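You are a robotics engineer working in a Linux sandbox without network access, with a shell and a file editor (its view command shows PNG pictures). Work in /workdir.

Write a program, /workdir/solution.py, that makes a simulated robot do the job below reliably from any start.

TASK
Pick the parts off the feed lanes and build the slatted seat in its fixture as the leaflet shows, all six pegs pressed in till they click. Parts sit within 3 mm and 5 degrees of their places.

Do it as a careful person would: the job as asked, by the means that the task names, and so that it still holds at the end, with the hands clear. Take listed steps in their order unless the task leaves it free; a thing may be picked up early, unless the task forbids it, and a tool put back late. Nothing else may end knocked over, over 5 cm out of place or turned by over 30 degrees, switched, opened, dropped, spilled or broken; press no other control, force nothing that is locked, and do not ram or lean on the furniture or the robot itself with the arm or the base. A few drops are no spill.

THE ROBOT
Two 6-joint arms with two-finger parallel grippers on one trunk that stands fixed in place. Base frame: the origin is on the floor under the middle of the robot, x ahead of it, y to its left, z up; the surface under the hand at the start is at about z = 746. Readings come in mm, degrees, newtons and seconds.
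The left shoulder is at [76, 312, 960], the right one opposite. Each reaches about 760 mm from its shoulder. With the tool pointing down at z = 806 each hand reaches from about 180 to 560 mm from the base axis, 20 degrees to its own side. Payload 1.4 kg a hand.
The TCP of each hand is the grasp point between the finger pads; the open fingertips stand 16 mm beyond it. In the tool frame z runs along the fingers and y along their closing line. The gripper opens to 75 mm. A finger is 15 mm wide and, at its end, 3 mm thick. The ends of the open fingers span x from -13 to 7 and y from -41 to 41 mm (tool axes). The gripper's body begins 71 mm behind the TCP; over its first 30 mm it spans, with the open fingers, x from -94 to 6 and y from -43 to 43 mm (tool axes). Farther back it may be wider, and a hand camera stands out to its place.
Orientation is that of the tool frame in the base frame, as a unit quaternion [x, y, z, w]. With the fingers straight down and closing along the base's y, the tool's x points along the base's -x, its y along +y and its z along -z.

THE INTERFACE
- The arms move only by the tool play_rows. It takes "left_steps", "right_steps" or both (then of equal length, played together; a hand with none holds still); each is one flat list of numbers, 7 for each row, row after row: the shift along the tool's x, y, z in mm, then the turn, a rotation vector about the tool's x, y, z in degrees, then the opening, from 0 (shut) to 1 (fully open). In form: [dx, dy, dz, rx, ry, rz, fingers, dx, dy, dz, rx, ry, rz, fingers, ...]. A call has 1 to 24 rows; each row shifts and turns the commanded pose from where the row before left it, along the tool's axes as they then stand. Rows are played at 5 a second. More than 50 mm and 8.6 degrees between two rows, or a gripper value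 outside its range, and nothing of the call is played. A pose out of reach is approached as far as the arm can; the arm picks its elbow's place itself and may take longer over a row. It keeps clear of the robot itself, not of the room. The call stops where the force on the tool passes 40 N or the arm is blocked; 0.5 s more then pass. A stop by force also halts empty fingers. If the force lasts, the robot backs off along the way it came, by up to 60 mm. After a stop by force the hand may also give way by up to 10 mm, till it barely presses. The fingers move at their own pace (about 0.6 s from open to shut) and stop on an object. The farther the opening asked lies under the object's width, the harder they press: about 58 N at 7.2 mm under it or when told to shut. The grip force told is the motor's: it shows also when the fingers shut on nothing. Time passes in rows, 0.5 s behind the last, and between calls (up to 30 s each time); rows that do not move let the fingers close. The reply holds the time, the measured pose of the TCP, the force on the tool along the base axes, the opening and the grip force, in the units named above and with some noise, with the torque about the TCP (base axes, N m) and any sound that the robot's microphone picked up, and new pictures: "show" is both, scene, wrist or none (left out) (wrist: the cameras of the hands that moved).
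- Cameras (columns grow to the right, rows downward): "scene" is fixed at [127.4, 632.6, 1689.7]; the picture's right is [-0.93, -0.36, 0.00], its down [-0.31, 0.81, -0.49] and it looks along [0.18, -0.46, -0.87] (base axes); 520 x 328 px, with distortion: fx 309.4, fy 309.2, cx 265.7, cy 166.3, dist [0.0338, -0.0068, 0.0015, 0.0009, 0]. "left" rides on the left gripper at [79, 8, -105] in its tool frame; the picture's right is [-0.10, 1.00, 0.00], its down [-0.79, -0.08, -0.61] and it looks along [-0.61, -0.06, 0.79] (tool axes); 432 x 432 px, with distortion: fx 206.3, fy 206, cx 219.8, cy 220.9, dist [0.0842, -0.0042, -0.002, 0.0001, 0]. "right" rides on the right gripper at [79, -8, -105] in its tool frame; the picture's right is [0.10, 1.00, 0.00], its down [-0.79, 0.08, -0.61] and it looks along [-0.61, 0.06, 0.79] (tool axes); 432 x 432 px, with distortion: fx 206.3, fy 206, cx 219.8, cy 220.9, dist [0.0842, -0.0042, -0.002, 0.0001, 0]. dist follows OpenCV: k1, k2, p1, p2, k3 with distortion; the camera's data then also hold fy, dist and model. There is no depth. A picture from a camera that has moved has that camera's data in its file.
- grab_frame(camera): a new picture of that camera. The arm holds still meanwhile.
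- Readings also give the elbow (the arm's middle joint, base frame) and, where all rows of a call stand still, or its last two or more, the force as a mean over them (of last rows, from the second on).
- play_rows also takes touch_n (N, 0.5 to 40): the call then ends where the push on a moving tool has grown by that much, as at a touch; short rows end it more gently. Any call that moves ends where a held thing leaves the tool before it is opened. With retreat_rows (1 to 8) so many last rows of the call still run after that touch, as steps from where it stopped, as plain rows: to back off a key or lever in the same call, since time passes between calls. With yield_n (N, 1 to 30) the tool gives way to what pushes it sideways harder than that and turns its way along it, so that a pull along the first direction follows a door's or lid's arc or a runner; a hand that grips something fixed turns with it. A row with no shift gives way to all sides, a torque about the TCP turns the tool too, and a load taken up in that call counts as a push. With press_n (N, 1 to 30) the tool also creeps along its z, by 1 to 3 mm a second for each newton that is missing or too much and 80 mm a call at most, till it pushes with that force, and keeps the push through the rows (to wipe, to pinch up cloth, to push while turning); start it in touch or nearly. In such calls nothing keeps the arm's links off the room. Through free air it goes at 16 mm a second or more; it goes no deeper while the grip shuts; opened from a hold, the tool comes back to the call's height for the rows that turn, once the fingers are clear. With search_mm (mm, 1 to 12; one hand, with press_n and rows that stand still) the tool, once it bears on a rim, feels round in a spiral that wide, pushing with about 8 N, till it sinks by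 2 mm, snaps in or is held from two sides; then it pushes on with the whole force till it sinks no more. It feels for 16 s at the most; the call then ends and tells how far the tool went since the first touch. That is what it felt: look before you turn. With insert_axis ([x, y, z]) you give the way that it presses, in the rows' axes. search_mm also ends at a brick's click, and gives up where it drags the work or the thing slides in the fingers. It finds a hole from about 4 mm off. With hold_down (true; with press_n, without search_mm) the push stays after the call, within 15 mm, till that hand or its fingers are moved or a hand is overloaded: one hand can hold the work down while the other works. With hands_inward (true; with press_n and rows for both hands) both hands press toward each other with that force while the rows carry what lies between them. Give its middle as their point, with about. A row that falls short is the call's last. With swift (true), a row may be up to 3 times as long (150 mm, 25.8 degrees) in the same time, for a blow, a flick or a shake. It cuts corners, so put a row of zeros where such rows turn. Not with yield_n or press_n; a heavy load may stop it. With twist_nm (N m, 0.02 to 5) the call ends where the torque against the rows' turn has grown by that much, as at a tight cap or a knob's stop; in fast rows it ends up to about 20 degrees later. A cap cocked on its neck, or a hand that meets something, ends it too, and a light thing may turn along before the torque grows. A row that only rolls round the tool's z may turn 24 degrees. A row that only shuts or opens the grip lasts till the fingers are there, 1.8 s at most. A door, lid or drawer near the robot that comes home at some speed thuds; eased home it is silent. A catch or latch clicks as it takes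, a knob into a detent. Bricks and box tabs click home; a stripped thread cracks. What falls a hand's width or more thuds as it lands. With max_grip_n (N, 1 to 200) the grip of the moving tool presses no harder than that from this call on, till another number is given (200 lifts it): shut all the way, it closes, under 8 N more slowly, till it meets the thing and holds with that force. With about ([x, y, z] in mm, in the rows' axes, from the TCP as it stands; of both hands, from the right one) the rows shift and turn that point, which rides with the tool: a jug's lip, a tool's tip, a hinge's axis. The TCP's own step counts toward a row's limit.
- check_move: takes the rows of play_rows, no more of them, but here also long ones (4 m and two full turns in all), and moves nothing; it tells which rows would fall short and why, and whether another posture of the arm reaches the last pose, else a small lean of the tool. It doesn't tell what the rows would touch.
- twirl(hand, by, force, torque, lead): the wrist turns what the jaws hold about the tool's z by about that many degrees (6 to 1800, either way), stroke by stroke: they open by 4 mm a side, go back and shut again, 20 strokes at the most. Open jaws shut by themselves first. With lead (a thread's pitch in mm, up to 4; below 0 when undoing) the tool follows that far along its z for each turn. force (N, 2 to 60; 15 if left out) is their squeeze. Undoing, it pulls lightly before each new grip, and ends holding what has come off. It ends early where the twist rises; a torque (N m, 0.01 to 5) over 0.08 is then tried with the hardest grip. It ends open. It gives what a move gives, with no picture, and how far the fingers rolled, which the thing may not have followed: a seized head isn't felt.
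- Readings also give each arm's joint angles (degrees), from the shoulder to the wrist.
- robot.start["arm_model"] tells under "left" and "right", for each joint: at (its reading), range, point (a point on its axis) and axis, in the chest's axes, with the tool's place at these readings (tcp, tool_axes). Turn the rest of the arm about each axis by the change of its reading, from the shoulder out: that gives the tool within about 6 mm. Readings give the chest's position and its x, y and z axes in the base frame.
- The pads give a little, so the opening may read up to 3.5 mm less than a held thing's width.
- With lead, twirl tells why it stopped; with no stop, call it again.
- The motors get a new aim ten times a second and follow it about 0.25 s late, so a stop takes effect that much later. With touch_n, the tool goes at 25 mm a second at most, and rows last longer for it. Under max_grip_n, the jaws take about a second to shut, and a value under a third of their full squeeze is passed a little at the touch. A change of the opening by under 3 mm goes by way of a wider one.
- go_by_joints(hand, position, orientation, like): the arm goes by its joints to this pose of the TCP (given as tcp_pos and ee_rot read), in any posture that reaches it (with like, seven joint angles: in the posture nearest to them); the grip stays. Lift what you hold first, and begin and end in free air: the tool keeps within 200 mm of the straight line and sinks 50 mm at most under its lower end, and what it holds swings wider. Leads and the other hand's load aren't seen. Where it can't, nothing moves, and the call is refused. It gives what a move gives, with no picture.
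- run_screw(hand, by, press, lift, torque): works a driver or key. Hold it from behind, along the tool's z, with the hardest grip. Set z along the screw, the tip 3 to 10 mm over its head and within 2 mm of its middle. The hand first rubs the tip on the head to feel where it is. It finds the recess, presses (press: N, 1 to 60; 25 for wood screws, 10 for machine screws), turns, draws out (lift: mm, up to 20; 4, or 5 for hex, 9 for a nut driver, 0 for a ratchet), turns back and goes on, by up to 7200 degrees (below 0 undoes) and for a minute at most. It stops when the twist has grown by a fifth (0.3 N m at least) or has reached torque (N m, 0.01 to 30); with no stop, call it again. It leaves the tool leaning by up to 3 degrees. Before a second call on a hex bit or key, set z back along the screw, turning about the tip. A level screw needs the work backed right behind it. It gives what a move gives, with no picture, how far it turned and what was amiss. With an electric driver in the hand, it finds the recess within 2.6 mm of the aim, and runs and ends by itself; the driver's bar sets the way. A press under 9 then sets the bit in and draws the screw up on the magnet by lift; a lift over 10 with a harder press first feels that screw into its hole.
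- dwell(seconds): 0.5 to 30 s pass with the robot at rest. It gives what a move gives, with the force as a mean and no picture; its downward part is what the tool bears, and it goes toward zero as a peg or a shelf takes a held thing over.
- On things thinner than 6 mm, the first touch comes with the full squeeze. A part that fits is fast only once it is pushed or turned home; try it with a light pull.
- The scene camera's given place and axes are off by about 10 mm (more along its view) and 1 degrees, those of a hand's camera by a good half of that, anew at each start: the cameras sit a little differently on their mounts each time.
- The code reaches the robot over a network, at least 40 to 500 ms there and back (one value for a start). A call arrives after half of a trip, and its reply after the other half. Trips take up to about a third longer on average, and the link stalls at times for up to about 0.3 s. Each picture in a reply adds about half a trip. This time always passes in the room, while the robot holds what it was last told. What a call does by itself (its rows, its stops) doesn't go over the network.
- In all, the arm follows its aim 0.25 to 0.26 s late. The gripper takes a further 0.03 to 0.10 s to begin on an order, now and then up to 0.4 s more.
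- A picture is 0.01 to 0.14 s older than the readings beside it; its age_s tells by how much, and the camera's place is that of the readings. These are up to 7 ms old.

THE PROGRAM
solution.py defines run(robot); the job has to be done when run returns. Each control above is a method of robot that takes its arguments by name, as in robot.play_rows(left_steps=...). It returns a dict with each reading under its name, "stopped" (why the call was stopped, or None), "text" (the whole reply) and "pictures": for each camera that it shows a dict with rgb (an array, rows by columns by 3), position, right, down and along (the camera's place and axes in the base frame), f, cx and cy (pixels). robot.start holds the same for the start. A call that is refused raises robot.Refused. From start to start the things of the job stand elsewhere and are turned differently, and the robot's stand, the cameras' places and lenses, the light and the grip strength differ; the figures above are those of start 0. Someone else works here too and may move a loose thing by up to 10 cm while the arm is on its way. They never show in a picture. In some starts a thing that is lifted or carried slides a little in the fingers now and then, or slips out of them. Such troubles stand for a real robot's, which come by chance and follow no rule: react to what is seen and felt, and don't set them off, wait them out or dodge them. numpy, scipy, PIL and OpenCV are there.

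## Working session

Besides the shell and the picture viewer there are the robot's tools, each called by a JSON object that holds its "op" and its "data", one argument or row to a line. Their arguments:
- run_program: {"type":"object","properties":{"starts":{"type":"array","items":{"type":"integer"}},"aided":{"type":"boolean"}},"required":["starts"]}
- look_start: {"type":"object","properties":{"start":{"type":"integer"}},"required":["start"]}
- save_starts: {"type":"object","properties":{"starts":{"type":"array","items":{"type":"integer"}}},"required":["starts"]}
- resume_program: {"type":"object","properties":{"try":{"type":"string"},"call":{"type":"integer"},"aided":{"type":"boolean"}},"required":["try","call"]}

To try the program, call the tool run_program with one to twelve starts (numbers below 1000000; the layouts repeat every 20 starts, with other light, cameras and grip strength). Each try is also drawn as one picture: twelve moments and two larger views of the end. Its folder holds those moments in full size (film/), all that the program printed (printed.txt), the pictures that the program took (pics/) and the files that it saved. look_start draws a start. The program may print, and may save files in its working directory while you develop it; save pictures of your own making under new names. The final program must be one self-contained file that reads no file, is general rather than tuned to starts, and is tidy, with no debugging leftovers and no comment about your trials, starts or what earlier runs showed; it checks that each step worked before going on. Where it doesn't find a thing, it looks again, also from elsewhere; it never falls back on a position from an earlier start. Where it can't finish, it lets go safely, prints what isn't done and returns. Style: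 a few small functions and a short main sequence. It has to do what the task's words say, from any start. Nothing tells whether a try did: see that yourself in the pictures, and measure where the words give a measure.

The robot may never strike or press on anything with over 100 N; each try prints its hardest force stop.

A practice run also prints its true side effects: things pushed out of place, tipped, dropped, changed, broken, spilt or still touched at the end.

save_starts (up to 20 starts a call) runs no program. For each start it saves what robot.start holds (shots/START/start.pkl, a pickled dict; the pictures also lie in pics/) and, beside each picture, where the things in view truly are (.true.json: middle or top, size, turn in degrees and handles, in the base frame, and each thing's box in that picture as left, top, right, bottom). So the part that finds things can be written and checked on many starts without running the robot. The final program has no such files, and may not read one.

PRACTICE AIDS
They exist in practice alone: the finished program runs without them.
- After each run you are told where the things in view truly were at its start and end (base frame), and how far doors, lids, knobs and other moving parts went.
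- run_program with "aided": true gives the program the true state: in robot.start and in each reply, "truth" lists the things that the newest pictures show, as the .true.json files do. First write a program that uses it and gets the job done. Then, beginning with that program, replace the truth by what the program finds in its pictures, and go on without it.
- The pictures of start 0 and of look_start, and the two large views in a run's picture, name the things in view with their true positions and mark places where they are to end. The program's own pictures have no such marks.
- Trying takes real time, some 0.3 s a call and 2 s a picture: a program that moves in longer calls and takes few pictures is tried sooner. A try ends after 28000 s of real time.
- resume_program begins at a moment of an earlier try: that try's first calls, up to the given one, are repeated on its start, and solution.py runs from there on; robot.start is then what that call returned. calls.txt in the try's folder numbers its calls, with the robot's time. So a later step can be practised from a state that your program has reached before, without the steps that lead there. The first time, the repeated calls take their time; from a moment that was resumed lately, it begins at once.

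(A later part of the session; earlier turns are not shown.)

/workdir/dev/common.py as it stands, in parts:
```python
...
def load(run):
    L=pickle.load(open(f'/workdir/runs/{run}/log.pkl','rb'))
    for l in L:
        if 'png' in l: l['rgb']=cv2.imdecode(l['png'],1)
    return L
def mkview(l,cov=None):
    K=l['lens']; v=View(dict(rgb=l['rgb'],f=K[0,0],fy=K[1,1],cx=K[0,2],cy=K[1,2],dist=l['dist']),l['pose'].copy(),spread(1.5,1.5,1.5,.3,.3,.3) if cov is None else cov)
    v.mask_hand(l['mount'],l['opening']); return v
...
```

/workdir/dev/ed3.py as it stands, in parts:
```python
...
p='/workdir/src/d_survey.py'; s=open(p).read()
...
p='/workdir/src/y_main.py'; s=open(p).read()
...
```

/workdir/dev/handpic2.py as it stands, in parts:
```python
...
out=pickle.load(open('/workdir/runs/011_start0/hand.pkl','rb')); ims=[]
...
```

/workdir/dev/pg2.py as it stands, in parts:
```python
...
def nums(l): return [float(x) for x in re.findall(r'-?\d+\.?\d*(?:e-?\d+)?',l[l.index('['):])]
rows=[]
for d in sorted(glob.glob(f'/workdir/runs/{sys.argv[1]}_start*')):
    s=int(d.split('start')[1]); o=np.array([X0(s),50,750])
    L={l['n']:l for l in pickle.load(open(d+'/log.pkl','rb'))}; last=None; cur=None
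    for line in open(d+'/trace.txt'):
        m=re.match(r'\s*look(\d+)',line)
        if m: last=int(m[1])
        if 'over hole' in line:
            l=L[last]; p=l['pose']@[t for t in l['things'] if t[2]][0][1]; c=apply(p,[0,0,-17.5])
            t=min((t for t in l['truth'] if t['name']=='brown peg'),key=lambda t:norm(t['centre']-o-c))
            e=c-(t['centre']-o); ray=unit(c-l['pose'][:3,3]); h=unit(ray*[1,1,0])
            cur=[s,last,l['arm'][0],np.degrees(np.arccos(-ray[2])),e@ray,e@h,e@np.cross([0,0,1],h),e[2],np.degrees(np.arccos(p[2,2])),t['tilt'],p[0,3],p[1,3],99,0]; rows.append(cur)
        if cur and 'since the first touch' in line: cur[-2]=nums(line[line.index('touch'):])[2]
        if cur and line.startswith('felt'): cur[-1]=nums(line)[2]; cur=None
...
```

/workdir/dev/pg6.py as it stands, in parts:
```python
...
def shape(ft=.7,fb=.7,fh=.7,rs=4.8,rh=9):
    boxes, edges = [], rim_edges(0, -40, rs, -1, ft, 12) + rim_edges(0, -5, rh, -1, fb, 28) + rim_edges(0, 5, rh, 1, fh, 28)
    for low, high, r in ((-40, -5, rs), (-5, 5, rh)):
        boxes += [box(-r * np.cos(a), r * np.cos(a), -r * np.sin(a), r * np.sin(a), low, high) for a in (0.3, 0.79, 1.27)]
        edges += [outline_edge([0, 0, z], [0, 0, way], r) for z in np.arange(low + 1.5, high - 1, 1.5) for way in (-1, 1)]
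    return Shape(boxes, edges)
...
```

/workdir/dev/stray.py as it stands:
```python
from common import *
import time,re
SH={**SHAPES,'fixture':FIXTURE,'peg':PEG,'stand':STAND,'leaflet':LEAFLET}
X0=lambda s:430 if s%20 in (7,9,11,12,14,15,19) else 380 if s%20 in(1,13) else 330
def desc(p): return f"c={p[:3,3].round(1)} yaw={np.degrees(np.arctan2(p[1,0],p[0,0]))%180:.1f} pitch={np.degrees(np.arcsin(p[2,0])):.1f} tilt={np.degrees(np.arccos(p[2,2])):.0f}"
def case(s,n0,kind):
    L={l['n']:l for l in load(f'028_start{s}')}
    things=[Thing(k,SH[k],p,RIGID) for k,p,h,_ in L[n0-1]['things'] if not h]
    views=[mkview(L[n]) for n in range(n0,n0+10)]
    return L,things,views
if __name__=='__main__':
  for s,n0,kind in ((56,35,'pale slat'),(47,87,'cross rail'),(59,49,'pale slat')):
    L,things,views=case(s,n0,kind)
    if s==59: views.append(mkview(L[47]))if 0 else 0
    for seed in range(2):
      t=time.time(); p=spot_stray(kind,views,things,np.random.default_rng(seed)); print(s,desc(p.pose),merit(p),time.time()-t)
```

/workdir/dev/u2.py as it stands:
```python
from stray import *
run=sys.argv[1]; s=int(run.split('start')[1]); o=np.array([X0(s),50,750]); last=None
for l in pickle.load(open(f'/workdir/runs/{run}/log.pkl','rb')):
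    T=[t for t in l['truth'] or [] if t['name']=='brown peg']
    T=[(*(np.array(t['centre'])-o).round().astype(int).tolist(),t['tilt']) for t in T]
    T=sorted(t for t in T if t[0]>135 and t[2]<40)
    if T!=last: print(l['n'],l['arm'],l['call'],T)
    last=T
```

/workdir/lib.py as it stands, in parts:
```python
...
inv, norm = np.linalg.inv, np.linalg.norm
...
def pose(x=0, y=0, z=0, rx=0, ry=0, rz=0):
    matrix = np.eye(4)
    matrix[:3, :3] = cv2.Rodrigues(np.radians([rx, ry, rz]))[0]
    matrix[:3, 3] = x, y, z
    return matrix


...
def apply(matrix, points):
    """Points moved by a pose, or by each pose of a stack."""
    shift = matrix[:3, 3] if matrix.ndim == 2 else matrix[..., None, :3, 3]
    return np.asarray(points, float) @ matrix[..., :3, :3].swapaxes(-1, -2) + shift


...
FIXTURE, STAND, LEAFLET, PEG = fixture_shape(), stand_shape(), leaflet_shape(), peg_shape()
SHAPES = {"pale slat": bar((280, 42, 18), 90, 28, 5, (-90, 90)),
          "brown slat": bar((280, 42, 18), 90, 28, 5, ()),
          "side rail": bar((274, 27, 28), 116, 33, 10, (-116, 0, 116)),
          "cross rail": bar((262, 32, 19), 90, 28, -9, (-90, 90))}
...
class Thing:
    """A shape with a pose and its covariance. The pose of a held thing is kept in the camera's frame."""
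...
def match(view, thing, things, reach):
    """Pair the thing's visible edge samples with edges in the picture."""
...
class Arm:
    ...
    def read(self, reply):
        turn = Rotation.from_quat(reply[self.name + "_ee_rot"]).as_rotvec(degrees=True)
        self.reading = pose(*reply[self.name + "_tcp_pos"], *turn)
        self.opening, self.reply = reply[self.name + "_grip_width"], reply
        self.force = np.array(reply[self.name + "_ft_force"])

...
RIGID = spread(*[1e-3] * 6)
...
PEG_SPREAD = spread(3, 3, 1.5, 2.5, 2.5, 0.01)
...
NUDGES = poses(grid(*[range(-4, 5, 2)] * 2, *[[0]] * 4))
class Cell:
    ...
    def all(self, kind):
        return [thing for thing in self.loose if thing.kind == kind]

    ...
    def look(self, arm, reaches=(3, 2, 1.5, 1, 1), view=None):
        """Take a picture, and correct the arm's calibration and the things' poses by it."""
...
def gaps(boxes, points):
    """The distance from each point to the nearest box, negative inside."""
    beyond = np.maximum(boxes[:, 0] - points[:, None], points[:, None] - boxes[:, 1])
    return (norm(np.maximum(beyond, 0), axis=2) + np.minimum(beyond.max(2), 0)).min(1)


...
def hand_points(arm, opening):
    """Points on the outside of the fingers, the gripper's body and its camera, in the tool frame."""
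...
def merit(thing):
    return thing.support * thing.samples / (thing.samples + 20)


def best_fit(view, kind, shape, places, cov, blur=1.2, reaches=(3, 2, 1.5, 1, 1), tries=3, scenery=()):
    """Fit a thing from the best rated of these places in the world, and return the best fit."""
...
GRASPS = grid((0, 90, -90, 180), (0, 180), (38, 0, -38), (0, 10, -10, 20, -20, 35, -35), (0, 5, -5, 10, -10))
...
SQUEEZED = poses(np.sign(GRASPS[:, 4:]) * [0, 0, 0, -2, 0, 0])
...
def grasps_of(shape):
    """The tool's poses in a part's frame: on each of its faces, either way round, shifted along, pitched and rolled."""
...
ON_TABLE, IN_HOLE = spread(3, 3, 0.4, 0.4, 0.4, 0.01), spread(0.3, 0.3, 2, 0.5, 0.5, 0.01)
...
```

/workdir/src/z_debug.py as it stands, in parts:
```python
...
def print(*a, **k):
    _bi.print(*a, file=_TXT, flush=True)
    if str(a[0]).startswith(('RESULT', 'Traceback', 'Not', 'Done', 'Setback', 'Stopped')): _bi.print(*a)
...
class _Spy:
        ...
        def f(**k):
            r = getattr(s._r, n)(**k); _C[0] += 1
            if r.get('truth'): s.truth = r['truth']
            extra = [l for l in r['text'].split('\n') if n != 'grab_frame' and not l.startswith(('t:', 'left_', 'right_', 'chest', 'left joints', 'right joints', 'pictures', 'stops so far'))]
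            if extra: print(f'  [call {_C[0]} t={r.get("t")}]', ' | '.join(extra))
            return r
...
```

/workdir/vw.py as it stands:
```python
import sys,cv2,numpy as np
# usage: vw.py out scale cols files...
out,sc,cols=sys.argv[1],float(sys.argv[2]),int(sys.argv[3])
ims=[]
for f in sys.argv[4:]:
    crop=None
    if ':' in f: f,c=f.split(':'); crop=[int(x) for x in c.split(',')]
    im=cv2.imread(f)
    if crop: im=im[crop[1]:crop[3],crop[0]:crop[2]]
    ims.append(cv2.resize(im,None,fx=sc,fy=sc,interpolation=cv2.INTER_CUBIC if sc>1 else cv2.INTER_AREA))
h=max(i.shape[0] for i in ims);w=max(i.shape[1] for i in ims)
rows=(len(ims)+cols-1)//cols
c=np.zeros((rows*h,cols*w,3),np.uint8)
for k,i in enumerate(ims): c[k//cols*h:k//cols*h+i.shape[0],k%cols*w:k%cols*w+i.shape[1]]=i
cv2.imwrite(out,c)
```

```bash
cd /workdir && sed -n 200,465p src/d_survey.py
```

```text
    arm.calibration.update(first)
    for shot in shots:
        cell.look(arm, (4, 3, 2, 1.5, 1, 1), arm.view(*shot))


def lowest_edge(shape, at):
    corners = apply(at, shape.corners)
    return corners[np.argsort(corners[:, 2])[:2]]


def lane_pose(shape, x, y, roll=45):
    """Where a part lies in V-shaped rests whose bottom is at that y."""
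    return pose(*[x, y, 20] - lowest_edge(shape, pose(rx=roll)).mean(0), rx=roll)


def in_lane(part):
    """Whether the part lies top up in the rests of a lane."""
    ends = lowest_edge(part.shape, part.pose)
    return abs(ends[:, 2] - 20).max() < 6 and np.ptp(ends[:, 1]) < 15 and abs(part.pose[2, 2] - 0.7) < 0.15


def redness_of(view, part):
    pixels = view.pixels(apply(part.pose, [[x, 0, part.shape.size[2] / 2] for x in range(-70, 71, 10)]))[None]
    return np.median(np.append(sample(view.redness, pixels)[sample(view.clear, pixels) > 0], 0))


def spot_parts(view, side):
    """Fits of all kinds of parts to what this view shows of the lane at that side, each with its score."""
    places, found = grid(range(-12, 13, 6), side * np.arange(170, 540, 2.0)), []
    for kind in ("pale slat", "side rail", "cross rail"):
        trials = np.array([lane_pose(SHAPES[kind], *place) for place in places])
        score = rate(view, SHAPES[kind], inv(view.pose) @ trials, 1.2)
        for _ in range(7):
            best = score.argmax()
            score[abs(places[:, 1] - places[best, 1]) < 20] = -np.inf
            part = best_fit(view, kind, SHAPES[kind], trials[[best]], spread(4, 3, 3, 1.5, 0.7, 0.7))
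            red, (aside, _, depth) = redness_of(view, part), view.seen_from(part)[:3, 3]
            if red > 0.11 and kind == "pale slat":
                part.kind, part.shape = "brown slat", SHAPES["brown slat"]
            if merit(part) > 0.68 and red > 0.01 and (red > 0.11) == (part.kind == "brown slat"):
                found.append((merit(part) - 0.3 * abs(aside) / depth, part))
    return found


def spot_leaflet(view):
    places = poses(grid(range(240, 420, 8), range(-200, 200, 12), [TABLE], [0], [0], range(-18, 19, 6))) @ pose(ry=-63)
    return best_fit(view, "leaflet", LEAFLET, places, spread(2, 10, 10, 4, 1, 2), 3, (6, 4, 3, 2, 1.5, 1))


def covered(view, points, things):
    """Whether one of the points is hidden behind one of the things."""
    points = np.vstack([view.pose[:3, 3], points])
    return any(hidden(thing.shape.boxes, *np.split(apply(inv(thing.pose), points), [1])).any() for thing in things)


def in_sight(view, points, things):
    """Whether the view shows all these points, and from near by."""
    near = norm(points[0] - view.pose[:3, 3]) < 400
    return near and sample(view.clear, view.pixels([points])).min() > 0.9 and not covered(view, points, things)


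def head_missing(view, peg, things):
    """Whether the view shows that there is no peg's head where this one's should be."""
    head = peg.pose[:3, 3] + grid((-3, 3), (-3, 3), [0])
    return sample(view.redness, view.pixels([head])).max() < 0.05 and in_sight(view, head, things)


def landing(view, pixel, gap, things):
    """The first point on the pixel's ray that comes that near to anything."""
    ray = view.pose[:3, 3] + unit(view.rays([pixel])) * np.arange(60, 600, 1.5)[:, None]
    return ray[np.argmax(room(ray, things) < gap)]


def accounted_for(view, mask, things, kinds):
    """Those pixels of the mask in which the nearest thing is of one of these kinds."""
    eye, ends = view.pose[:3, 3], view.pose[:3, 3] + view.rays(np.argwhere(mask)[:, ::-1])
    things = [thing for thing in things if thing.kind != "stand"]
    depths = [free_sight(thing.shape.boxes + np.array([[-2], [2]]) * (thing.kind in kinds),
                         apply(inv(thing.pose), eye), apply(inv(thing.pose), ends)) for thing in things]
    known = mask.copy()
    known[mask] = np.array([False] + [thing.kind in kinds for thing in things])[np.argmin([np.full(len(ends), 900), *depths], 0)]
    return known


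def votes_of(view, colour, things, kinds):
    """A map from -1 to 1 of how much the view has of a colour, which counts little on known things of these kinds."""
    return np.float32(np.where(accounted_for(view, colour * view.clear > 0, things, kinds), 0.25, colour) * view.clear)


def red_cover(view, votes, places):
    """How well a peg at each of these places would fill a red patch of the view."""
    pixels = view.pixels(apply(places, PEG_BODY))
    return sample(votes, pixels).mean(1) * np.sqrt(norm(pixels - pixels.mean(1, keepdims=True), axis=2).mean(1))


def lying_peg(head, maps, things):
    """Search for the pose of a peg that lies with its head about there and best fills the red patches of the views."""
    maps, rng = [pair for pair in maps if in_sight(pair[0], head[None], things)], np.random.default_rng(0)
    places = np.array([pose(*head, rz=turn) @ pose(ry=tilt) for turn in range(0, 360, 6) for tilt in (60, 72, 84)])
    for size in (4, 4, 3, 2, 1, 0):
        free = room(apply(places, [[0, 0, 0], [0, 0, -37]]), things, 16)
        score = sum(red_cover(*pair, places) for pair in maps) - abs(free - [9, 4]) @ [0.15, 0.15]
        steps = size * rng.normal(size=(400, 6)) * [1, 1, 1, 2, 2, 0]
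        places = np.tile(places[np.argsort(-score)[:20]], (20, 1, 1)) @ poses(steps)
    return places[:3]


def spot_pegs(view, votes, maps, things):
    """Fits of a standing or lying peg to each dark red patch of the view that the things do not account for."""
    red, pegs = np.uint8((votes > 0.42) & (view.smooth[..., 1] < 140)), []
    thickness = cv2.GaussianBlur(cv2.distanceTransform(red, cv2.DIST_L2, 5), (0, 0), 1.5)
    for pixel in np.argwhere((thickness > 1) & (thickness == cv2.dilate(thickness, np.ones((15, 15)))))[:, ::-1]:
        hit, standing, fits = landing(view, pixel, 0, things)[None], view.on_level([pixel], TABLE + 40)[0], []
        if norm(standing - view.pose[:3, 3]) > 400:
            continue
        if not covered(view, standing, things) and room(standing - [0, 0, 30], things) > 2:
            fits.append(best_fit(view, "peg", PEG, pose(*standing) @ NUDGES, PEG_SPREAD, scenery=things))
        printed = any(gaps(t.shape.boxes, apply(inv(t.pose), hit)) < 4 for t in things if t.kind == "leaflet")
        if not printed and not any(merit(peg) > 0.6 for peg in fits):
            places = lying_peg(landing(view, pixel, 9, things), maps, things)
            fits.append(best_fit(view, "peg", PEG, places, PEG_SPREAD / 3, scenery=things))
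        pegs += sorted(((merit(peg) * (0.85 + 0.15 * peg.pose[2, 2]), peg) for peg in fits), key=lambda fit: fit[0])[-1:]
    return pegs


def add_pegs(cell, views, least):
    """Add the missing pegs, as far as these views show them with at least that score and agree on them."""
    things = cell.things()
    maps = [(view, votes_of(view, np.clip(view.redness / 0.06 - 1, -1, 1), things, ("brown slat", "peg"))) for view in views]
    for score, peg in sorted((fit for pair in maps for fit in spot_pegs(*pair, maps, things)), key=lambda fit: -fit[0]):
        new = apart(peg.pose, [other for other in cell.things() if other.kind == "peg"], 14)
        if score > least and new and cell.missing("peg") and not any(head_missing(view, peg, cell.things()) for view in views):
            cell.loose.append(peg)
            print("peg", round(score, 2), twist(peg.pose)) #D


def wood_map(view, things):
    """Votes for wood that the things do not account for. Glare may be wood too, where nothing white lies."""
    colour, glare, eye = np.where(view.warm, 1, -1), view.smooth[..., 0] > 248, view.pose[:3, 3]
    white = np.vstack([GROUND[2:], STAND.boxes, FIXTURE.boxes]) + [[-3], [3]]
    elsewhere = free_sight(white, eye, eye + view.rays(np.argwhere(glare)[:, ::-1])) > 900
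    colour[glare] = elsewhere | (view.smooth[glare, 2] < 245)
    return votes_of(view, colour, things, [*SLOTS, "leaflet"])


def wood_votes(maps, points):
    return sum(sample(votes, view.pixels(points)) for view, votes in maps)


def wood_cover(shape, places, maps, body):
    """How well a part at each of these places would fill a strip of wood, up to that strip's ends."""
    beyond = wood_votes(maps, apply(places, grid((-0.6, -0.54, 0.54, 0.6), [0], [0]) * shape.size))
    return wood_votes(maps, apply(places, body)).mean(1) - 0.3 * beyond.clip(0).mean(1)


def stray_places(shape, maps, things, rng, count=30000):
    """Random poses of a part that run through spots where the views agree on wood, the best first."""
    spots = grid(range(-200, 300, 8), range(-480, 560, 8), range(0, 90, 10))
    spots = spots[np.argsort(-wood_votes(maps, spots.reshape(-1, 9, 3)).ravel())[:3000]]
    spots = rng.choice(spots[np.argsort(room(spots, things) < 4, kind="stable")[:600]], count)
    places = poses(np.c_[spots, np.zeros((count, 2)), rng.uniform(0, 180, count)])
    places = places @ poses(rng.normal(size=(count, 6)) * [0, 0, 0, 0, 8, 0])
    places = places @ poses(rng.uniform(-1, 1, (count, 6)) * [120, 0, 0, 180, 0, 0])
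    return places[np.argsort(-wood_cover(shape, places, maps, grid(np.linspace(-120, 120, 8), [0], [0])))]


def narrow_down(shape, places, maps, things, rng, sizes, count):
    """Search on from the best of these places, in ever smaller random steps, for the poses that suit the views."""
    body = grid(np.linspace(-0.47, 0.47, 10), (-0.35, 0.35), (-0.3, 0.3)) * shape.size
    for size in sizes:
        steps = size * rng.normal(size=(count, 6)) * [4, 0.7, 0.9, 3, 0.5, 0.4]
        places = np.vstack([places, rng.choice(places, count) @ poses(steps)])
        free = room(apply(places, body), things)
        score = (wood_cover(shape, places, maps, body) + 0.5 * free.clip(max=0).mean(1) - 0.03 * free.min(1).clip(5)
                 + sum(rate(view, shape, inv(view.pose) @ places, 1 + size / 2, 50) for view, _ in maps))
        places = places[np.argsort(-score)[:count // 30]]
    return places


def fit_to_views(kind, at, views, things):
    """Fit a part to all these views. Returns the evidence for it, and the part."""
    part, fits = Thing(kind, SHAPES[kind], at, JOLTED), []
    for view in views * 2:
        fits.append(Thing(kind, part.shape, inv(view.pose) @ part.pose, part.cov + JOLTED / 6, True))
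        fit(view, fits[-1:], scenery=things)
        part.pose, part.cov = view.pose @ fits[-1].pose, fits[-1].cov
    matched, part.samples = np.sum([(one.matched, one.samples) for one in fits[len(views):]], axis=0)
    part.support = matched / (part.samples + 1)
    sunk = (room(apply(part.pose, [*part.shape.corners, *part.shape.boxes.mean(1)]), things) + 1.5).clip(max=0).sum()
    return matched - 0.4 * part.samples + 5 * sunk, part


def spot_stray(kind, views, things, rng):
    """The best fit of a part, in any pose, to wood that the things do not account for."""
    maps = [(view, wood_map(view, things)) for view in views]
    places = stray_places(SHAPES[kind], maps, things, rng)[:2000]
    middles = places[None, :, :3, 3]
    maps.sort(key=lambda pair: norm(middles - pair[0].pose[:3, 3]) / (sample(pair[0].clear, pair[0].pixels(middles)).mean() + 0.1))
    line = narrow_down(SHAPES[kind], places, maps[:4], things, rng, (4, 4, 3), 900)[0]
    places = line @ poses(grid(range(-90, 91, 4), [0], [0], (-20, -10, 0, 10, 20), [0], [0]))
    fits = [fit_to_views(kind, at, [view for view, _ in maps[:4]], things) for face in FACES
            for at in narrow_down(SHAPES[kind], places @ face, maps[:4], things, rng, (2, 2, 1, 1), 240)[::4]]
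    print("stray", kind, [int(fit[0]) for fit in fits], *[(twist(p.pose), round(merit(p), 2)) for p in [max(fits, key=lambda fit: fit[0])[1]]]) #D
    return max(fits, key=lambda fit: fit[0])[1]


def look_over(cell, at):
    """Look down on both ends of a part at this pose. Returns the views."""
    arm, views = cell.arms[int(at[1, 3] > -50)], []
    make_way(cell, arm)
    for x, y, _ in apply(at, [[-90, 0, 0], [90, 0, 0]]):
        travel(arm, pose(np.clip(x + 15, -100, 200), y, CARRY + 10) @ DOWN)
        views.append(cell.look(arm))
    return views


def add_stray(cell, kind, views, least):
    """Search the views for a part that lies astray, look at it from near by, and add it if all the views agree."""
    rng = np.random.default_rng(cell.setbacks)
    part = spot_stray(kind, views, cell.things(), rng)
    if merit(part) < 0.35:
        return
    part = spot_stray(kind, views + look_over(cell, part.pose), cell.things(), rng)
    print("! stray", kind, twist(part.pose), merit(part), _true(cell, part)) #D
    if merit(part) > least and room(apply(part.pose, part.shape.boxes.mean(1)), cell.things()).mean() > 3:
        cell.loose.append(part)


def survey(cell, arm, shift):
    """Look over the arm's feed lane and add the parts in it, then look over its half of the table. Returns the views."""
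    make_way(cell, arm)
    views = []
    for y in (335, 215, 50) if arm.side > 0 else (-370, -270, -90):
        travel(arm, pose(-45 + shift, y + shift, 190, rx=15) @ DOWN)
        views.append(cell.look(arm, (4, 3, 2, 1.5, 1, 1)))
    parts = [fit for view in views[:2] for fit in spot_parts(view, arm.side)] if any(map(cell.missing, SHAPES)) else []
    for score, part in sorted(parts, key=lambda fit: -fit[0]):
        if apart(part.pose, cell.loose) and cell.missing(part.kind):
            cell.loose.append(part)
            cell.rests.append(lowest_edge(part.shape, part.pose)[:, 1].mean())
            print("part", part.kind, round(score, 2), round(merit(part), 2), twist(part.pose), cell.rests[-1]) #D
    for x, y, turn, lean in ((170, 90, 0, 20), (170, 270, 0, 20), (215, 270, 100, 0)):
        travel(arm, pose(x + shift, (y - 2 * shift) * arm.side, 150, rz=turn * arm.side) @ DOWN @ pose(ry=-lean))
        views.append(cell.look(arm, (5, 4, 3, 2, 1.5, 1, 1)))
    return views


def take_stock(cell, scene):
    """Find all that is still to be built in, looking again from elsewhere while something is missing.

    The scene is the pose of the hand that worked last: what it lost is likely to lie there.
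    """
    for shift, least in ((0, 0.52), (25, 0.48), (-25, 0.42)):
        if not any(map(cell.missing, SLOTS)):
            return
        views = [view for arm in cell.arms for view in survey(cell, arm, shift)]
        views += look_over(cell, scene @ pose(rz=2 * shift))
        if not cell.all("leaflet"):
            leaflet = max(map(spot_leaflet, views[3::6]), key=merit)
            cell.loose += [leaflet] * int(merit(leaflet) > 0.5)
            print("leaflet", twist(leaflet.pose @ pose(ry=63)), merit(leaflet)) #D
        for kind in filter(cell.missing, SHAPES):
            add_stray(cell, kind, views, least + 0.22)
        if cell.missing("peg"):
            add_pegs(cell, views, least)
        print("stock", [len(cell.all(kind)) - len(cell.free_slots(kind)) for kind in SLOTS]) #D
```

```bash
cd /workdir/dev; python3 u2.py 034_start416 | cut -c1-200 | head -40; grep -E "^peg [0-9]" ../runs/034_start416/trace.txt; grep -n -E "^plan|^placed" ../runs/034_start416/trace.txt | head -4 | cut -c1-100
```

```text
1 right 11 [(158, -5, 12, 0), (197, -59, 16, 6), (206, -285, 12, 0), (213, 204, 12, 0), (254, -25, 12, 0), (273, 14, 12, 0)]
15 left 38 [(206, -285, 12, 0), (213, 204, 12, 0), (254, -25, 12, 0), (273, 14, 12, 0)]
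16 left 40 [(206, -285, 12, 0), (213, 204, 12, 0)]
17 left 42 [(158, -5, 12, 0), (206, -285, 12, 0), (213, 204, 12, 0), (254, -25, 12, 0), (273, 14, 12, 0)]
18 left 44 [(158, -5, 12, 0), (197, -59, 16, 6), (206, -285, 12, 0), (213, 204, 12, 0), (254, -25, 12, 0), (273, 14, 12, 0)]
19 left 46 [(206, -285, 12, 0), (213, 204, 12, 0), (273, 14, 12, 0)]
20 left 48 [(206, -285, 12, 0), (213, 204, 12, 0)]
21 left 50 [(158, -5, 12, 0), (197, -59, 16, 6), (206, -285, 12, 0), (213, 204, 12, 0), (273, 14, 12, 0)]
22 left 52 [(158, -5, 12, 0), (206, -285, 12, 0), (213, 204, 12, 0), (254, -25, 12, 0), (273, 14, 12, 0)]
33 left 151 [(206, -285, 12, 0), (213, 204, 12, 0)]
36 left 169 [(158, -5, 12, 0), (197, -59, 16, 6), (206, -285, 12, 0), (213, 204, 12, 0), (254, -25, 12, 0), (273, 14, 12, 0)]
37 left 172 [(158, -5, 12, 0), (197, -59, 16, 6), (206, -285, 12, 0), (213, 204, 12, 0), (254, -25, 12, 0)]
38 left 178 [(206, -285, 12, 0), (213, 204, 12, 0), (254, -25, 12, 0)]
39 left 182 [(176, -2, -2, 83), (197, -59, 16, 6), (206, -285, 12, 0), (213, 204, 12, 0), (254, -25, 12, 0), (273, 14, 12, 0)]
55 left 273 [(206, -285, 12, 0), (213, 204, 12, 0)]
59 left 290 [(176, -2, -2, 83), (197, -59, 16, 6), (206, -285, 12, 0), (213, 204, 12, 0)]
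62 left 331 [(176, -2, -2, 83), (197, -59, 16, 6), (206, -285, 12, 0), (213, 204, 12, 0), (254, -25, 12, 0)]
63 left 336 [(206, -285, 12, 0), (213, 204, 12, 0)]
68 left 361 [(197, -59, 16, 6), (206, -285, 12, 0), (213, 204, 12, 0)]
69 left 365 [(206, -285, 12, 0), (213, 204, 12, 0), (273, 14, 12, 0)]
70 right 369 [(197, -59, 16, 6), (206, -285, 12, 0), (213, 204, 12, 0), (273, 14, 12, 0)]
72 right 380 [(206, -285, 12, 0), (213, 204, 12, 0), (254, -25, 12, 0), (273, 14, 12, 0)]
73 right 383 [(197, -59, 16, 6), (206, -285, 12, 0), (213, 204, 12, 0), (273, 14, 12, 0)]
75 right 390 [(206, -285, 12, 0), (213, 204, 12, 0), (273, 14, 12, 0)]
76 right 394 [(197, -59, 16, 6), (206, -285, 12, 0), (213, 204, 12, 0), (254, -25, 12, 0), (273, 14, 12, 0)]
77 left 398 [(197, -59, 16, 6), (206, -285, 12, 0), (213, 204, 12, 0), (254, -25, 12, 0)]
80 left 416 [(176, -2, -2, 83), (197, -59, 16, 6), (206, -285, 12, 0), (213, 204, 12, 0), (254, -25, 12, 0), (273, 14, 12, 0)]
84 left 443 [(176, -2, -2, 83), (197, -59, 16, 6), (206, -285, 12, 0), (213, 204, 12, 0), (254, -25, 12, 0)]
85 left 445 [(176, -2, -2, 83), (197, -59, 16, 6), (206, -285, 12, 0), (213, 204, 12, 0), (254, -25, 12, 0), (273, 14, 12, 0)]
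94 left 499 [(176, -2, -2, 83), (206, -285, 12, 0), (213, 204, 12, 0), (254, -25, 12, 0), (273, 14, 12, 0)]
95 left 509 [(176, -2, -2, 83), (197, -59, 16, 6), (206, -285, 12, 0), (254, -25, 12, 0), (273, 14, 12, 0)]
96 left 514 [(176, -2, -2, 83), (206, -285, 12, 0)]
97 left 519 [(206, -285, 12, 0)]
99 left 529 [(176, -2, -2, 83), (206, -285, 12, 0)]
100 left 532 [(206, -285, 12, 0)]
104 right 565 []
108 right 582 [(273, 14, 12, 0)]
109 right 585 []
111 left 605 [(176, -2, -2, 83), (197, -59, 16, 6), (254, -25, 12, 0)]
112 right 609 [(176, -2, -2, 83), (197, -59, 16, 6), (254, -25, 12, 0), (273, 14, 12, 0)]
peg 0.78 [272.72  13.6   29.74   0.19  -0.08   0.  ]
peg 0.76 [157.24  -5.43  29.78   0.04  -0.5   -0.  ]
peg 0.74 [252.41 -25.83  30.68  -0.42  -0.28  -0.  ]
peg 0.72 [ 207.   -284.23   29.95   -0.45    0.52    0.  ]
peg 0.71 [196.25 -60.26  30.42   2.08  -4.36  -0.  ]
peg 0.68 [212.31 203.6   30.05  -0.11   0.07  -0.  ]
peg 0.53 [193.07  -2.42  -0.04   3.3   81.93   3.46]
peg 0.79 [179.67 -54.13  30.16  -0.79  -0.62   0.  ]
43:plan [16.02  8.46  9.68] right [  0.01 208.67  40.65  45.34  -0.01  -0.03] [-116.    0.   90.] [ 
125:placed pale slat [0. 0. 0. 0. 0. 0.] 0.8567022212447768 true [-116.    0.    9.] yaw 90.0 tilt 0
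127:plan [16.02 11.13] left [ -0.05 479.7   40.64  45.61  -0.08  -0.26] [116.   0. -90.] [ 0.  0. 38
156:placed pale slat [0. 0. 0. 0. 0. 0.] 0.822627418265602 true [116.   0.   9.] yaw -90.0 tilt 0
```

```bash
cd /workdir && cat > dev/u3.py <<'EOF'
from stray import *
import glob
# first/second looks at loose pegs: replay with refind
for d in sorted(glob.glob('/workdir/runs/03[34]_start*')):
    run=d.split('/')[-1]; s=int(run.split('start')[1]); o=np.array([X0(s),50,750])
    lines=open(d+'/trace.txt').read().split('\n'); want=[]; last=None; prev=None
    import re
    for ln in lines:
        m=re.match(r'\s+look(\d+)',ln)
        if m: last=int(m.group(1))
        if ln.startswith('peg at'):
            v=np.array(re.findall(r'\[([^\]]*)\]',ln)[0].split(),float)
            if v[2]<45: want.append((last,v))
    if not want: continue
    L={l['n']:l for l in pickle.load(open(d+'/log.pkl','rb'))}
    for n,v in want:
        if n not in L: continue
        l=L[n]; i=min((i for i,t in enumerate(l['things']) if t[0]=='peg' and not t[2]),key=lambda i:norm(l['things'][i][1][:3,3]-v[:3]))
        t=l['things'][i]; b=min((q for q in L[n-1]['things'] if q[0]=='peg' and not q[2]),key=lambda q:norm(q[1][:3,3]-v[:3]))[1]
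        T=[q for q in l['truth'] or [] if q['name']=='brown peg']
        c=apply(t[1],[0,0,-17.5]); e=min([c-(q['centre']-o) for q in T]+[np.full(3,99)],key=norm)
        if t[3]<0.72 or norm(e)>3.5 or norm((b-t[1])[:3,3])>4:
            l['rgb']=cv2.imdecode(l['png'],1); view=mkview(l)
            sh={**SHAPES,'peg':PEG,'fixture':FIXTURE,'stand':STAND,'leaflet':LEAFLET}
            others=[Thing(q[0],sh[q[0]],q[1],RIGID) for k,q in enumerate(l['things']) if k!=i and not q[2]]
            cov=ON_TABLE if b[2,2]>0.98 else PEG_SPREAD
            st=best_fit(view,'peg',PEG,t[1][None],cov/9,scenery=others); mv=best_fit(view,'peg',PEG,b@NUDGES,cov,scenery=others)
            err=lambda p: min([apply(p,[0,0,-17.5])-(q['centre']-o) for q in T]+[np.full(3,99)],key=norm).round(1)
            print(run[1:],n,'sup %.2f n%d shift %.1f'%(t[3],st.samples,norm((b-t[1])[:3,3])),e.round(1),'| stays %.2f moved %.2f'%(merit(st),merit(mv)),err(mv.pose))
EOF
cd dev && timeout 500 python3 u3.py; cat > u4.py <<'EOF'
from stray import *
import glob
for s in range(20):
    o=np.array([X0(s),50,750]); f=glob.glob(f'/workdir/shots/{s}/pics/*scene*.true.json')
    T=json.load(open(f[0])); T=T['things'] if isinstance(T,dict) and 'things' in T else T
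    P=[(np.array(t['centre'])-o).round().astype(int).tolist() for t in T if t['name']=='brown peg']
    print(s,[p for p in P if abs(p[0])<185 and abs(p[1])<185])
EOF
python3 u4.py
```

```text
0 [[171, 126, 12]]
1 [[167, -62, 12], [167, 18, 12]]
2 [[170, -36, 12]]
3 [[169, 135, 12], [161, 47, 12]]
4 [[168, 58, 12], [167, -55, 12], [167, 19, 12]]
5 []
6 [[160, 77, 12], [163, 27, 12], [179, -59, 12]]
7 [[173, -59, 12]]
8 [[151, 52, 6]]
9 [[169, -123, 12], [161, -70, 12], [168, 133, 12], [184, 41, 12]]
10 [[181, 147, 12], [166, 107, 12]]
11 [[164, 18, 12]]
12 [[162, -14, 12], [158, 89, 12]]
13 [[158, -128, 3], [173, -47, 12]]
14 [[167, -119, 12], [177, 41, 12], [163, -48, 12]]
15 []
16 [[158, -5, 12]]
17 []
18 []
19 [[161, 13, 12], [161, 67, 12], [159, -29, 12]]
Traceback (most recent call last):
  File "/workdir/dev/u3.py", line 19, in <module>
    t=l['things'][i]; b=min((q for q in L[n-1]['things'] if q[0]=='peg' and not q[2]),key=lambda q:norm(q[1][:3,3]-v[:3]))[1]
                        ~~~^^^^^^^^^^^^^^^^^^^^^^^^^^^^^^^^^^^^^^^^^^^^^^^^^^^^^^^^^^^^^^^^^^^^^^^^^^^^^^^^^^^^^^^^^^^^^^^
ValueError: min() iterable argument is empty
```

```bash
cd /workdir/dev && sed -i 's/        if n not in L: continue/        if n not in L or not any(q[0]=="peg" and not q[2] for q in L[n-1]["things"]): continue/' u3.py && (timeout 500 python3 u3.py > /tmp/u3.txt 2>&1 &) ; cat > u5.py <<'EOF'
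from stray import *
import glob,re
class A: side=1
for d in sorted(glob.glob('/workdir/runs/03[234]_start*')):
    run=d.split('/')[-1]; s=int(run.split('start')[1]); o=np.array([X0(s),50,750])
    T=json.load(open(glob.glob(f'/workdir/shots/{s%20}/pics/*scene*.true.json')[0])); T=T['things'] if isinstance(T,dict) and 'things' in T else T
    pegs=[Thing('peg',PEG,pose(*(np.array(t['centre'])-o+[0,0,17.5])),RIGID) for t in T if t['name']=='brown peg' and t['tilt']<10]
    n=0
    for ln in open(d+'/trace.txt'):
        if not ln.startswith('plan'): continue
        br=re.findall(r'\[([^\]]*)\]',ln)
        if len(br)!=4 or len(br[3].split())!=5 or len(br[2].split())!=3: continue
        sl=np.array(br[2].split(),float); g=np.array(br[3].split(),float); n+=1
        if sl[0]==116 and n<=4:
            i=np.flatnonzero((GRASPS==g).all(1))[0]; sh=SHAPES['pale slat']
            tool=pose(116,0,9,rz=sl[2])@grasps_of(sh)[i]@SQUEEZED[i]; A.side=1 if 'left' in ln else -1
            P=apply(tool,hand_points(A,sh.size[1]+10)); 
            r=min(gaps(p.shape.boxes,apply(inv(p.pose),P)).min() for p in pegs)
            if r<14: print(run,ln.split(']')[1].split()[0],sl,g,round(r,1))
EOF
python3 u5.py
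```

```text
032_start301 left [116.   0. -90.] [ 0.  0. 38.  0.  0.] 10.3
032_start311 left [116.   0.  90.] [  0.   0. -38.   0.  10.] 13.7
032_start316 left [116.   0. -90.] [ 0.  0. 38.  0.  0.] 10.4
032_start319 left [116.   0. -90.] [ 0.  0. 38.  0. -5.] 8.3
032_start319 left [116.   0. -90.] [  0. 180. -38.  10.   5.] 7.7
033_start204 left [116.   0. -90.] [ 0.  0. 38.  0.  0.] 10.0
033_start301 left [116.   0. -90.] [ 0.  0. 38.  0. -5.] 12.4
033_start311 left [116.   0.  90.] [  0.   0. -38.   0.  10.] 13.7
033_start319 left [116.   0.  90.] [  0.   0. -38.   0.  10.] 10.5
034_start401 left [116.   0. -90.] [ 0.  0. 38.  0. -5.] 12.4
034_start411 left [116.   0.  90.] [  0.   0. -38.   0.  10.] 13.7
034_start416 left [116.   0. -90.] [ 0.  0. 38.  0. 10.] 8.8
034_start419 left [116.   0.  90.] [  0.   0. -38.   0.   0.] 6.2
```

```bash
cd /workdir && sed -n 136,156p runs/034_start416/trace.txt | cut -c1-170; python3 vw.py /tmp/a.png 0.6 3 runs/034_start416/look037.jpg runs/034_start416/look038.jpg runs/034_start416/look039.jpg; cat /tmp/u3.txt
```

```text
  refind pale slat [-0.16 -0.89  0.88 -1.19  0.03 -0.19] 0.73 0.72 
  look35 left t=289.2 rt=445 cpu=44 c=165 innov [ 0.2 -0.3 -0.2  0.1  0.1  0. ] cr1.00/94 br0.96/18 le0.95/84 pe0.93/106 pe0.90/107 pe0.93/78 pe0.86/100 pe0.84/106 pe0.89
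in hand [ 0.6  -0.84 -2.32  0.65 -0.09  0.21]
    settled 2 [ 0.01 -0.47 -2.05 -0.32 -0.06 -0.04]
  refind pale slat [-0.1  -0.53 -0.6  -0.56  0.68 -0.25] 0.74 0.74 
  look36 left t=297.3 rt=458 cpu=45 c=169 innov [ 0.5 -0.6  0.2  0.   0.1 -0. ] fi0.85/127 st1.00/56 pa0.76/131 le0.95/84 pe0.51/39 pe0.86/69 pe0.86/100 pe0.81/16 pa*1.00
    settled 2 [ 0.73 -0.07  0.17 -0.21  0.13 -0.18]
  refind pale slat [ 0.01 -0.13 -0.05  0.03  0.03 -0.04] 0.74 0.74 
  look37 left t=300.3 rt=462 cpu=46 c=172 innov [-0.1 -0.5 -0.3 -0.1  0.  -0. ] fi0.73/101 st1.00/48 pa0.80/109 le0.95/84 pe0.79/14 pe0.84/36 pe0.86/100 pa*1.00/56
    settled 1 [ 0.43 -0.47 -0.74  0.01  0.29  0.14]
hover [ 0.49 -0.15 13.2   0.01 -0.26  0.18]
down [ 0.98  0.04  0.88  0.09 -0.21 -0.15] [-6.2  2.5  2. ]
  bear 1 -6.0 [ 1.73  0.25 -0.35  1.77 -0.85  0.14] [ 3.3 -1.4  6.4]
relaxed [ 0.91  0.55  0.05  1.77 -0.69  0.13] [-0.2  1.   0.1]
  refind pale slat [ 0.   -0.13 -0.33 -0.41  0.33 -0.  ] 0.74 0.74 
  look38 left t=308.0 rt=473 cpu=46 c=178 innov [-0.2 -0.1 -0.3  0.  -0.1 -0. ] fi0.97/38 st1.00/30 pa0.90/42 le0.95/84 pe0.86/100 pa*1.00/57
heights -0.4 0.3 1.8 true [116.   0.  10.] yaw -90.0 tilt 2
  look39 left t=313.3 rt=480 cpu=47 c=182 innov [ 0.3  0.1  0.2  0.   0.1 -0. ] fi0.90/260 st0.96/69 pa0.71/145 pa0.96/124 le0.95/84 pe0.94/59 pe0.16/55 pe0.86/100
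seen [-0.46 -0.25 -0.19  0.52  0.02  0.03] 0.822627418265602
  refind pale slat [-0.46 -0.36 -0.24 -2.19  0.04  0.04] 0.81 0.86 
placed pale slat [0. 0. 0. 0. 0. 0.] 0.822627418265602 true [116.   0.   9.] yaw -90.0 tilt 0
33_start308 43 sup 0.90 n98 shift 218.5 [ 0.1 -0.5  0.7] | stays 0.76 moved 0.00 [ 1.5 -2.5  1.2]
33_start313 37 sup 0.50 n43 shift 77.0 [ 3.4  1.8 -0.9] | stays 0.34 moved 0.63 [ 0.3 -0.3 -0. ]
33_start313 38 sup 0.00 n4 shift 0.0 [ 3.4  1.8 -0.9] | stays 0.00 moved 0.00 [ 5.5  5.2 -1.2]
34_start401 174 sup 0.00 n0 shift 0.0 [-0.2  0.8  0.5] | stays 0.00 moved 0.00 [ 1.8 -1.2  0.5]
34_start408 133 sup 0.00 n0 shift 0.0 [-1.1  0.2  0.5] | stays 0.00 moved 0.00 [ 2.9 -3.8  0.5]
34_start409 143 sup 0.00 n0 shift 0.0 [-2.2 -0.9  0.5] | stays 0.00 moved 0.00 [-2.2 -4.9  0.5]
34_start409 151 sup 0.69 n8 shift 1.8 [-1.5 -1.   0.5] | stays 0.20 moved 0.00 [-4.1 -4.4 -0.2]
34_start409 152 sup 0.00 n0 shift 0.0 [-1.5 -1.   0.5] | stays 0.00 moved 0.00 [-5.5 -1.   0.5]
34_start411 96 sup 0.00 n0 shift 0.0 [-1.  -0.4  0.5] | stays 0.00 moved 0.00 [ 3.  -2.4  0.5]
34_start412 89 sup 0.00 n0 shift 0.0 [99 99 99] | stays 0.00 moved 0.00 [99 99 99]
34_start412 118 sup 0.00 n0 shift 0.0 [-1.  -0.7  0.5] | stays 0.00 moved 0.00 [-3.   1.3  0.5]
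34_start413 24 sup 0.66 n100 shift 0.4 [ 0.5 -0.3  1.4] | stays 0.56 moved 0.56 [ 0.4 -0.5  2.2]
34_start413 114 sup 0.72 n75 shift 0.9 [-1.1  0.6  0.4] | stays 0.57 moved 0.59 [-1.5  0.6  0.5]
34_start414 126 sup 0.57 n81 shift 0.8 [-0.9 -0.4  0.5] | stays 0.70 moved 0.70 [-0.2 -0.4 -0. ]
34_start414 136 sup 0.00 n0 shift 0.0 [-0.9  0.4  0.5] | stays 0.00 moved 0.00 [-0.9  4.4  0.5]
34_start415 90 sup 0.00 n1 shift 0.0 [-2.7 -0.6  0.4] | stays 0.00 moved 0.00 [-2.7  3.4  0.4]
34_start415 98 sup 0.52 n92 shift 8.7 [10.5  3.5  0.8] | stays 0.40 moved 0.68 [-4.8 -2.2  2.2]
34_start415 99 sup 0.00 n0 shift 0.0 [10.5  3.5  0.8] | stays 0.00 moved 0.00 [6.5 3.5 0.8]
34_start415 159 sup 0.00 n0 shift 0.4 [32.8 -9.4 11.5] | stays 0.00 moved 0.00 [ 28.7 -11.7  12. ]
34_start415 160 sup 0.00 n0 shift 0.0 [32.8 -9.4 11.5] | stays 0.00 moved 0.00 [ 36.8 -13.4  11.5]
34_start415 231 sup 0.41 n58 shift 160.3 [-13.6  13.5   5. ] | stays 0.28 moved 0.00 [-3.9 -4.1 -0.5]
34_start416 111 sup 0.31 n105 shift 3.6 [-15.2  -2.5  14.5] | stays 0.27 moved 0.27 [-15.1  -1.6  14.2]
34_start417 109 sup 0.71 n98 shift 0.9 [0.4 0.8 0.5] | stays 0.59 moved 0.64 [ 0.4  0.4 -0.4]
34_start419 114 sup 0.71 n74 shift 0.2 [-0.8  0.2  0. ] | stays 0.55 moved 0.59 [-0.9  0.2 -0. ]
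34_start419 123 sup 0.00 n0 shift 0.0 [-1.1 -0.4  0.4] | stays 0.00 moved 0.00 [-5.1  1.6  0.4]
34_start419 141 sup 0.50 n108 shift 0.6 [-1.5 -1.2  0.2] | stays 0.42 moved 0.42 [-1.9 -1.2  0.3]
34_start419 151 sup 0.00 n0 shift 1.7 [ 78.   92.2 -17.5] | stays 0.00 moved 0.00 [ 82.1  96.1 -19.2]
34_start419 152 sup 0.00 n0 shift 0.0 [ 78.   92.2 -17.5] | stays 0.00 moved 0.00 [ 74.   90.2 -17.5]
```

View /tmp/a.png

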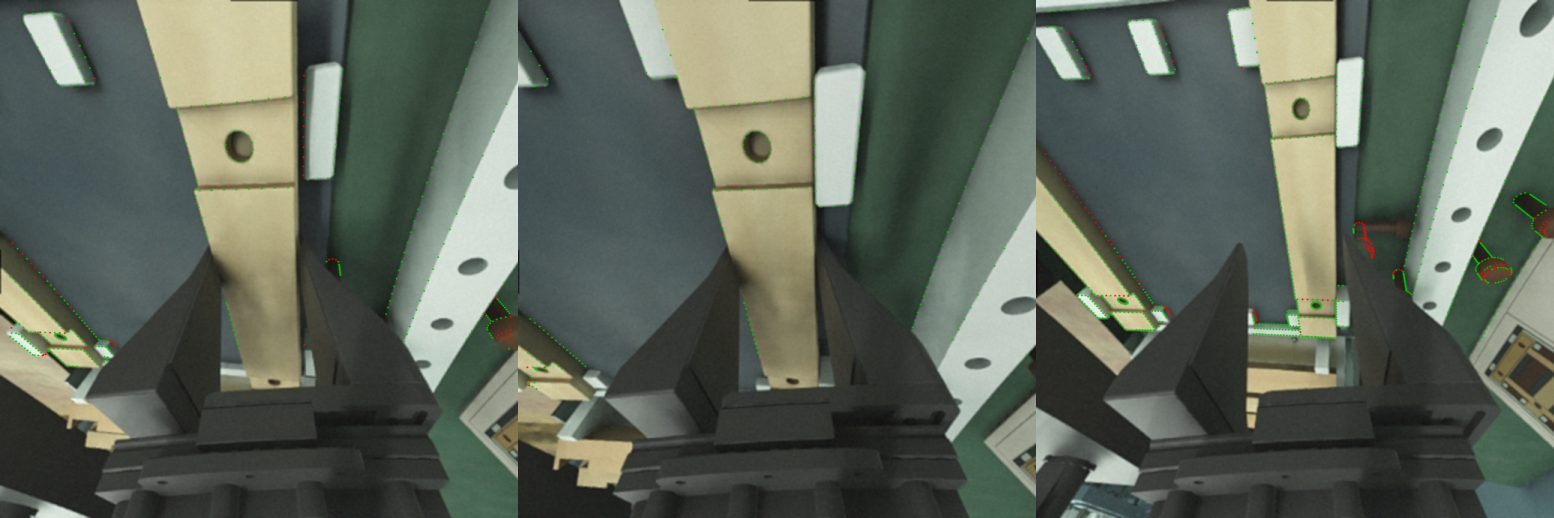

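```bash
cd /workdir && grep -ho "search_mm=[0-9.]*" src_bak*/g_pegs.py src_bak*/*.py | sort | uniq -c; cat > dev/u6.py <<'EOF'
from stray import *
import glob,re
A=lambda s: np.array(s.split(),float)
for d in sorted(glob.glob('/workdir/runs/03[34]_start*')):
    lines=open(d+'/trace.txt').read().split('\n'); seq=[]; out=[]
    for k,ln in enumerate(lines):
        br=re.findall(r'\[([^\]]*)\]',ln)
        if ln.startswith('plan') and len(br)==4 and len(br[2].split())==2:
            out.append([ln.split(']')[1].split()[0][0],A(br[2]).round().astype(int),A(br[3])[:2].astype(int),[]])
        if ln.startswith('hover') and len(br)==2 and out: h=A(br[0]); went=None
        if 'since the first touch' in ln: went=A(br[-1].replace(',',' '))
        if ln.startswith('pushed') and out: p=A(br[0]); f=A(br[1])
        if ln.startswith('felt') and out:
            e=A(br[0]); tip=lambda t: apply(pose(*t),[0,0,-40])[:2]
            out[-1][3].append((tip(h),tip(p),tip(e),e[2],p[4],went))
    for a,slot,g,tries in out:
        if len(tries)>1 or tries and tries[0][3]>29:
            print(d[-12:],a,slot,g)
            for h,p,e,z,tilt,went in tries: print('     hover',h.round(1),'end',p.round(1),'seen',e.round(1),'z %.0f tilt %.0f'%(z,tilt),went)
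EOF
cd dev; python3 u6.py | cut -c1-130
```

```text
      8 search_mm=4
      6 search_mm=6
034_start409 r [-116  -90] [35  0]
     hover [0.5 0.4] end [3.  2.2] seen [3.1 0.9] z 36 tilt -1 None
     hover [-1.7 -0.7] end [-1.3  0.2] seen [-1.6 -0.4] z 14 tilt -1 [-0.8  0.3 -7.9]
034_start411 r [116 -90] [60  0]
     hover [1.  0.3] end [-5.7 12.4] seen [-5.9  9.7] z 31 tilt 1 [-0.8 -0.2 -1.7]
     hover [-1.7 -0.9] end [-6.1 18.1] seen [-3.6 17.9] z 35 tilt 4 None
     hover [1.4 2.4] end [-4.1 14.4] seen [-3.5 11.5] z 30 tilt 1 [-0.8 -0.6 -1.7]
     hover [-1.2 -4.9] end [2.6 7.1] seen [3.9 6.1] z 25 tilt -2 [ 3.5 -4.2 -8.7]
034_start411 r [-116   90] [ 40 -15]
     hover [0.6 0.8] end [ 12.5 -10. ] seen [15.2 -6.9] z 34 tilt -6 [ 1.5  3.3 -0.7]
     hover [-1.7  0.2] end [ 2.7 -3.5] seen [ 2.  -2.5] z 17 tilt -3 [ 1.1 -0.5 -5.6]
034_start412 l [-116  -90] [35  0]
     hover [-0.1  0.5] end [2.  4.3] seen [5.6 3.3] z 35 tilt -6 [ 1.2  0.8 -0.7]
     hover [-2.2 -0.8] end [-0.2 -0.4] seen [0.1 0.5] z 14 tilt -0 [ 0.2  0.2 -7.4]
034_start412 r [116 -90] [45 30]
     hover [0.3 1. ] end [17.8  1.7] seen [16.9  3.1] z 34 tilt -12 None
     hover [-1.1 -1.5] end [7.3 2.2] seen [8.1 1.6] z 33 tilt -11 [-1.7 -0.1 -1.2]
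     hover [1.9 1.4] end [11.8  4.2] seen [12.   3.6] z 33 tilt -11 [-1.7 -0.3 -1. ]
     hover [-1.7 -4.9] end [ 6.  -5.8] seen [ 5.7 -7. ] z 34 tilt -1 None
034_start413 r [  0 -90] [30  0]
     hover [1.4 0. ] end [11.9  1.6] seen [12.   2.9] z 35 tilt -8 None
     hover [-2.8 -0.7] end [ 0.1 -0.5] seen [ 0.3 -0.2] z 13 tilt -1 [-0.1 -0.1 -7.7]
034_start414 r [116 -90] [40  0]
     hover [0.3 0.4] end [2.2 8.5] seen [4.8 6.3] z 35 tilt -7 [-0.9  0.  -0.9]
     hover [-1.1 -1.1] end [-0.9  0.1] seen [-0.8 -0.3] z 13 tilt -2 [ -0.8   1.1 -18.7]
034_start415 l [-116  -90] [40  0]
     hover [-0.2 -0.6] end [-1.6  4.4] seen [1.5 5.8] z 35 tilt -4 [ 0.6  0.7 -0.6]
     hover [-2.8  0.2] end [-2.6  3.5] seen [0.5 4.2] z 35 tilt -4 [ 0.3  1.  -0.7]
     hover [2.2 1.3] end [2.7 0. ] seen [ 1.5 -0.2] z 13 tilt -0 [  0.4   0.8 -19.2]
034_start416 l [  0 -90] [30  0]
     hover [0.  0.9] end [ 8.7 -1.9] seen [ 8.3 -2.6] z 35 tilt -7 None
     hover [-2.3  0.6] end [ 0.4 -1.7] seen [ 1. -0.] z 13 tilt -1 [-0.4 -0.2 -8.2]
034_start416 r [-116   90] [30  0]
     hover [-0.7  0.3] end [ 5.3 -2.3] seen [ 2.5 -4.8] z 35 tilt -0 [-1.6  1.8  0.1]
     hover [-2.5 -1. ] end [ 2.6 -3. ] seen [ 0.3 -5.6] z 35 tilt -0 [-1.7  1.8  0.2]
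     hover [ 2.2 -0.5] end [ 7.7 -3.3] seen [ 5.3 -5.6] z 35 tilt 0 [-1.7  1.7  0. ]
     hover [-4.6 -1.4] end [-2.8 -2.9] seen [-3.6 -4.5] z 36 tilt -2 None
034_start419 l [-116  -90] [30  0]
     hover [ 0.1 -0.9] end [0.9 3.5] seen [4.  2.9] z 35 tilt -4 [ 1.   0.8 -0.5]
     hover [-2.4  0.4] end [-0.1  0.9] seen [0.1 0.4] z 13 tilt -0 [ 0.1  0.1 -7.7]
034_start419 r [116 -90] [45  0]
     hover [0.  0.7] end [7.1 9.7] seen [6.8 8. ] z 36 tilt -8 None
     hover [-1.6 -0.6] end [0.4 0.2] seen [-0.5  0.2] z 11 tilt -1 None
```

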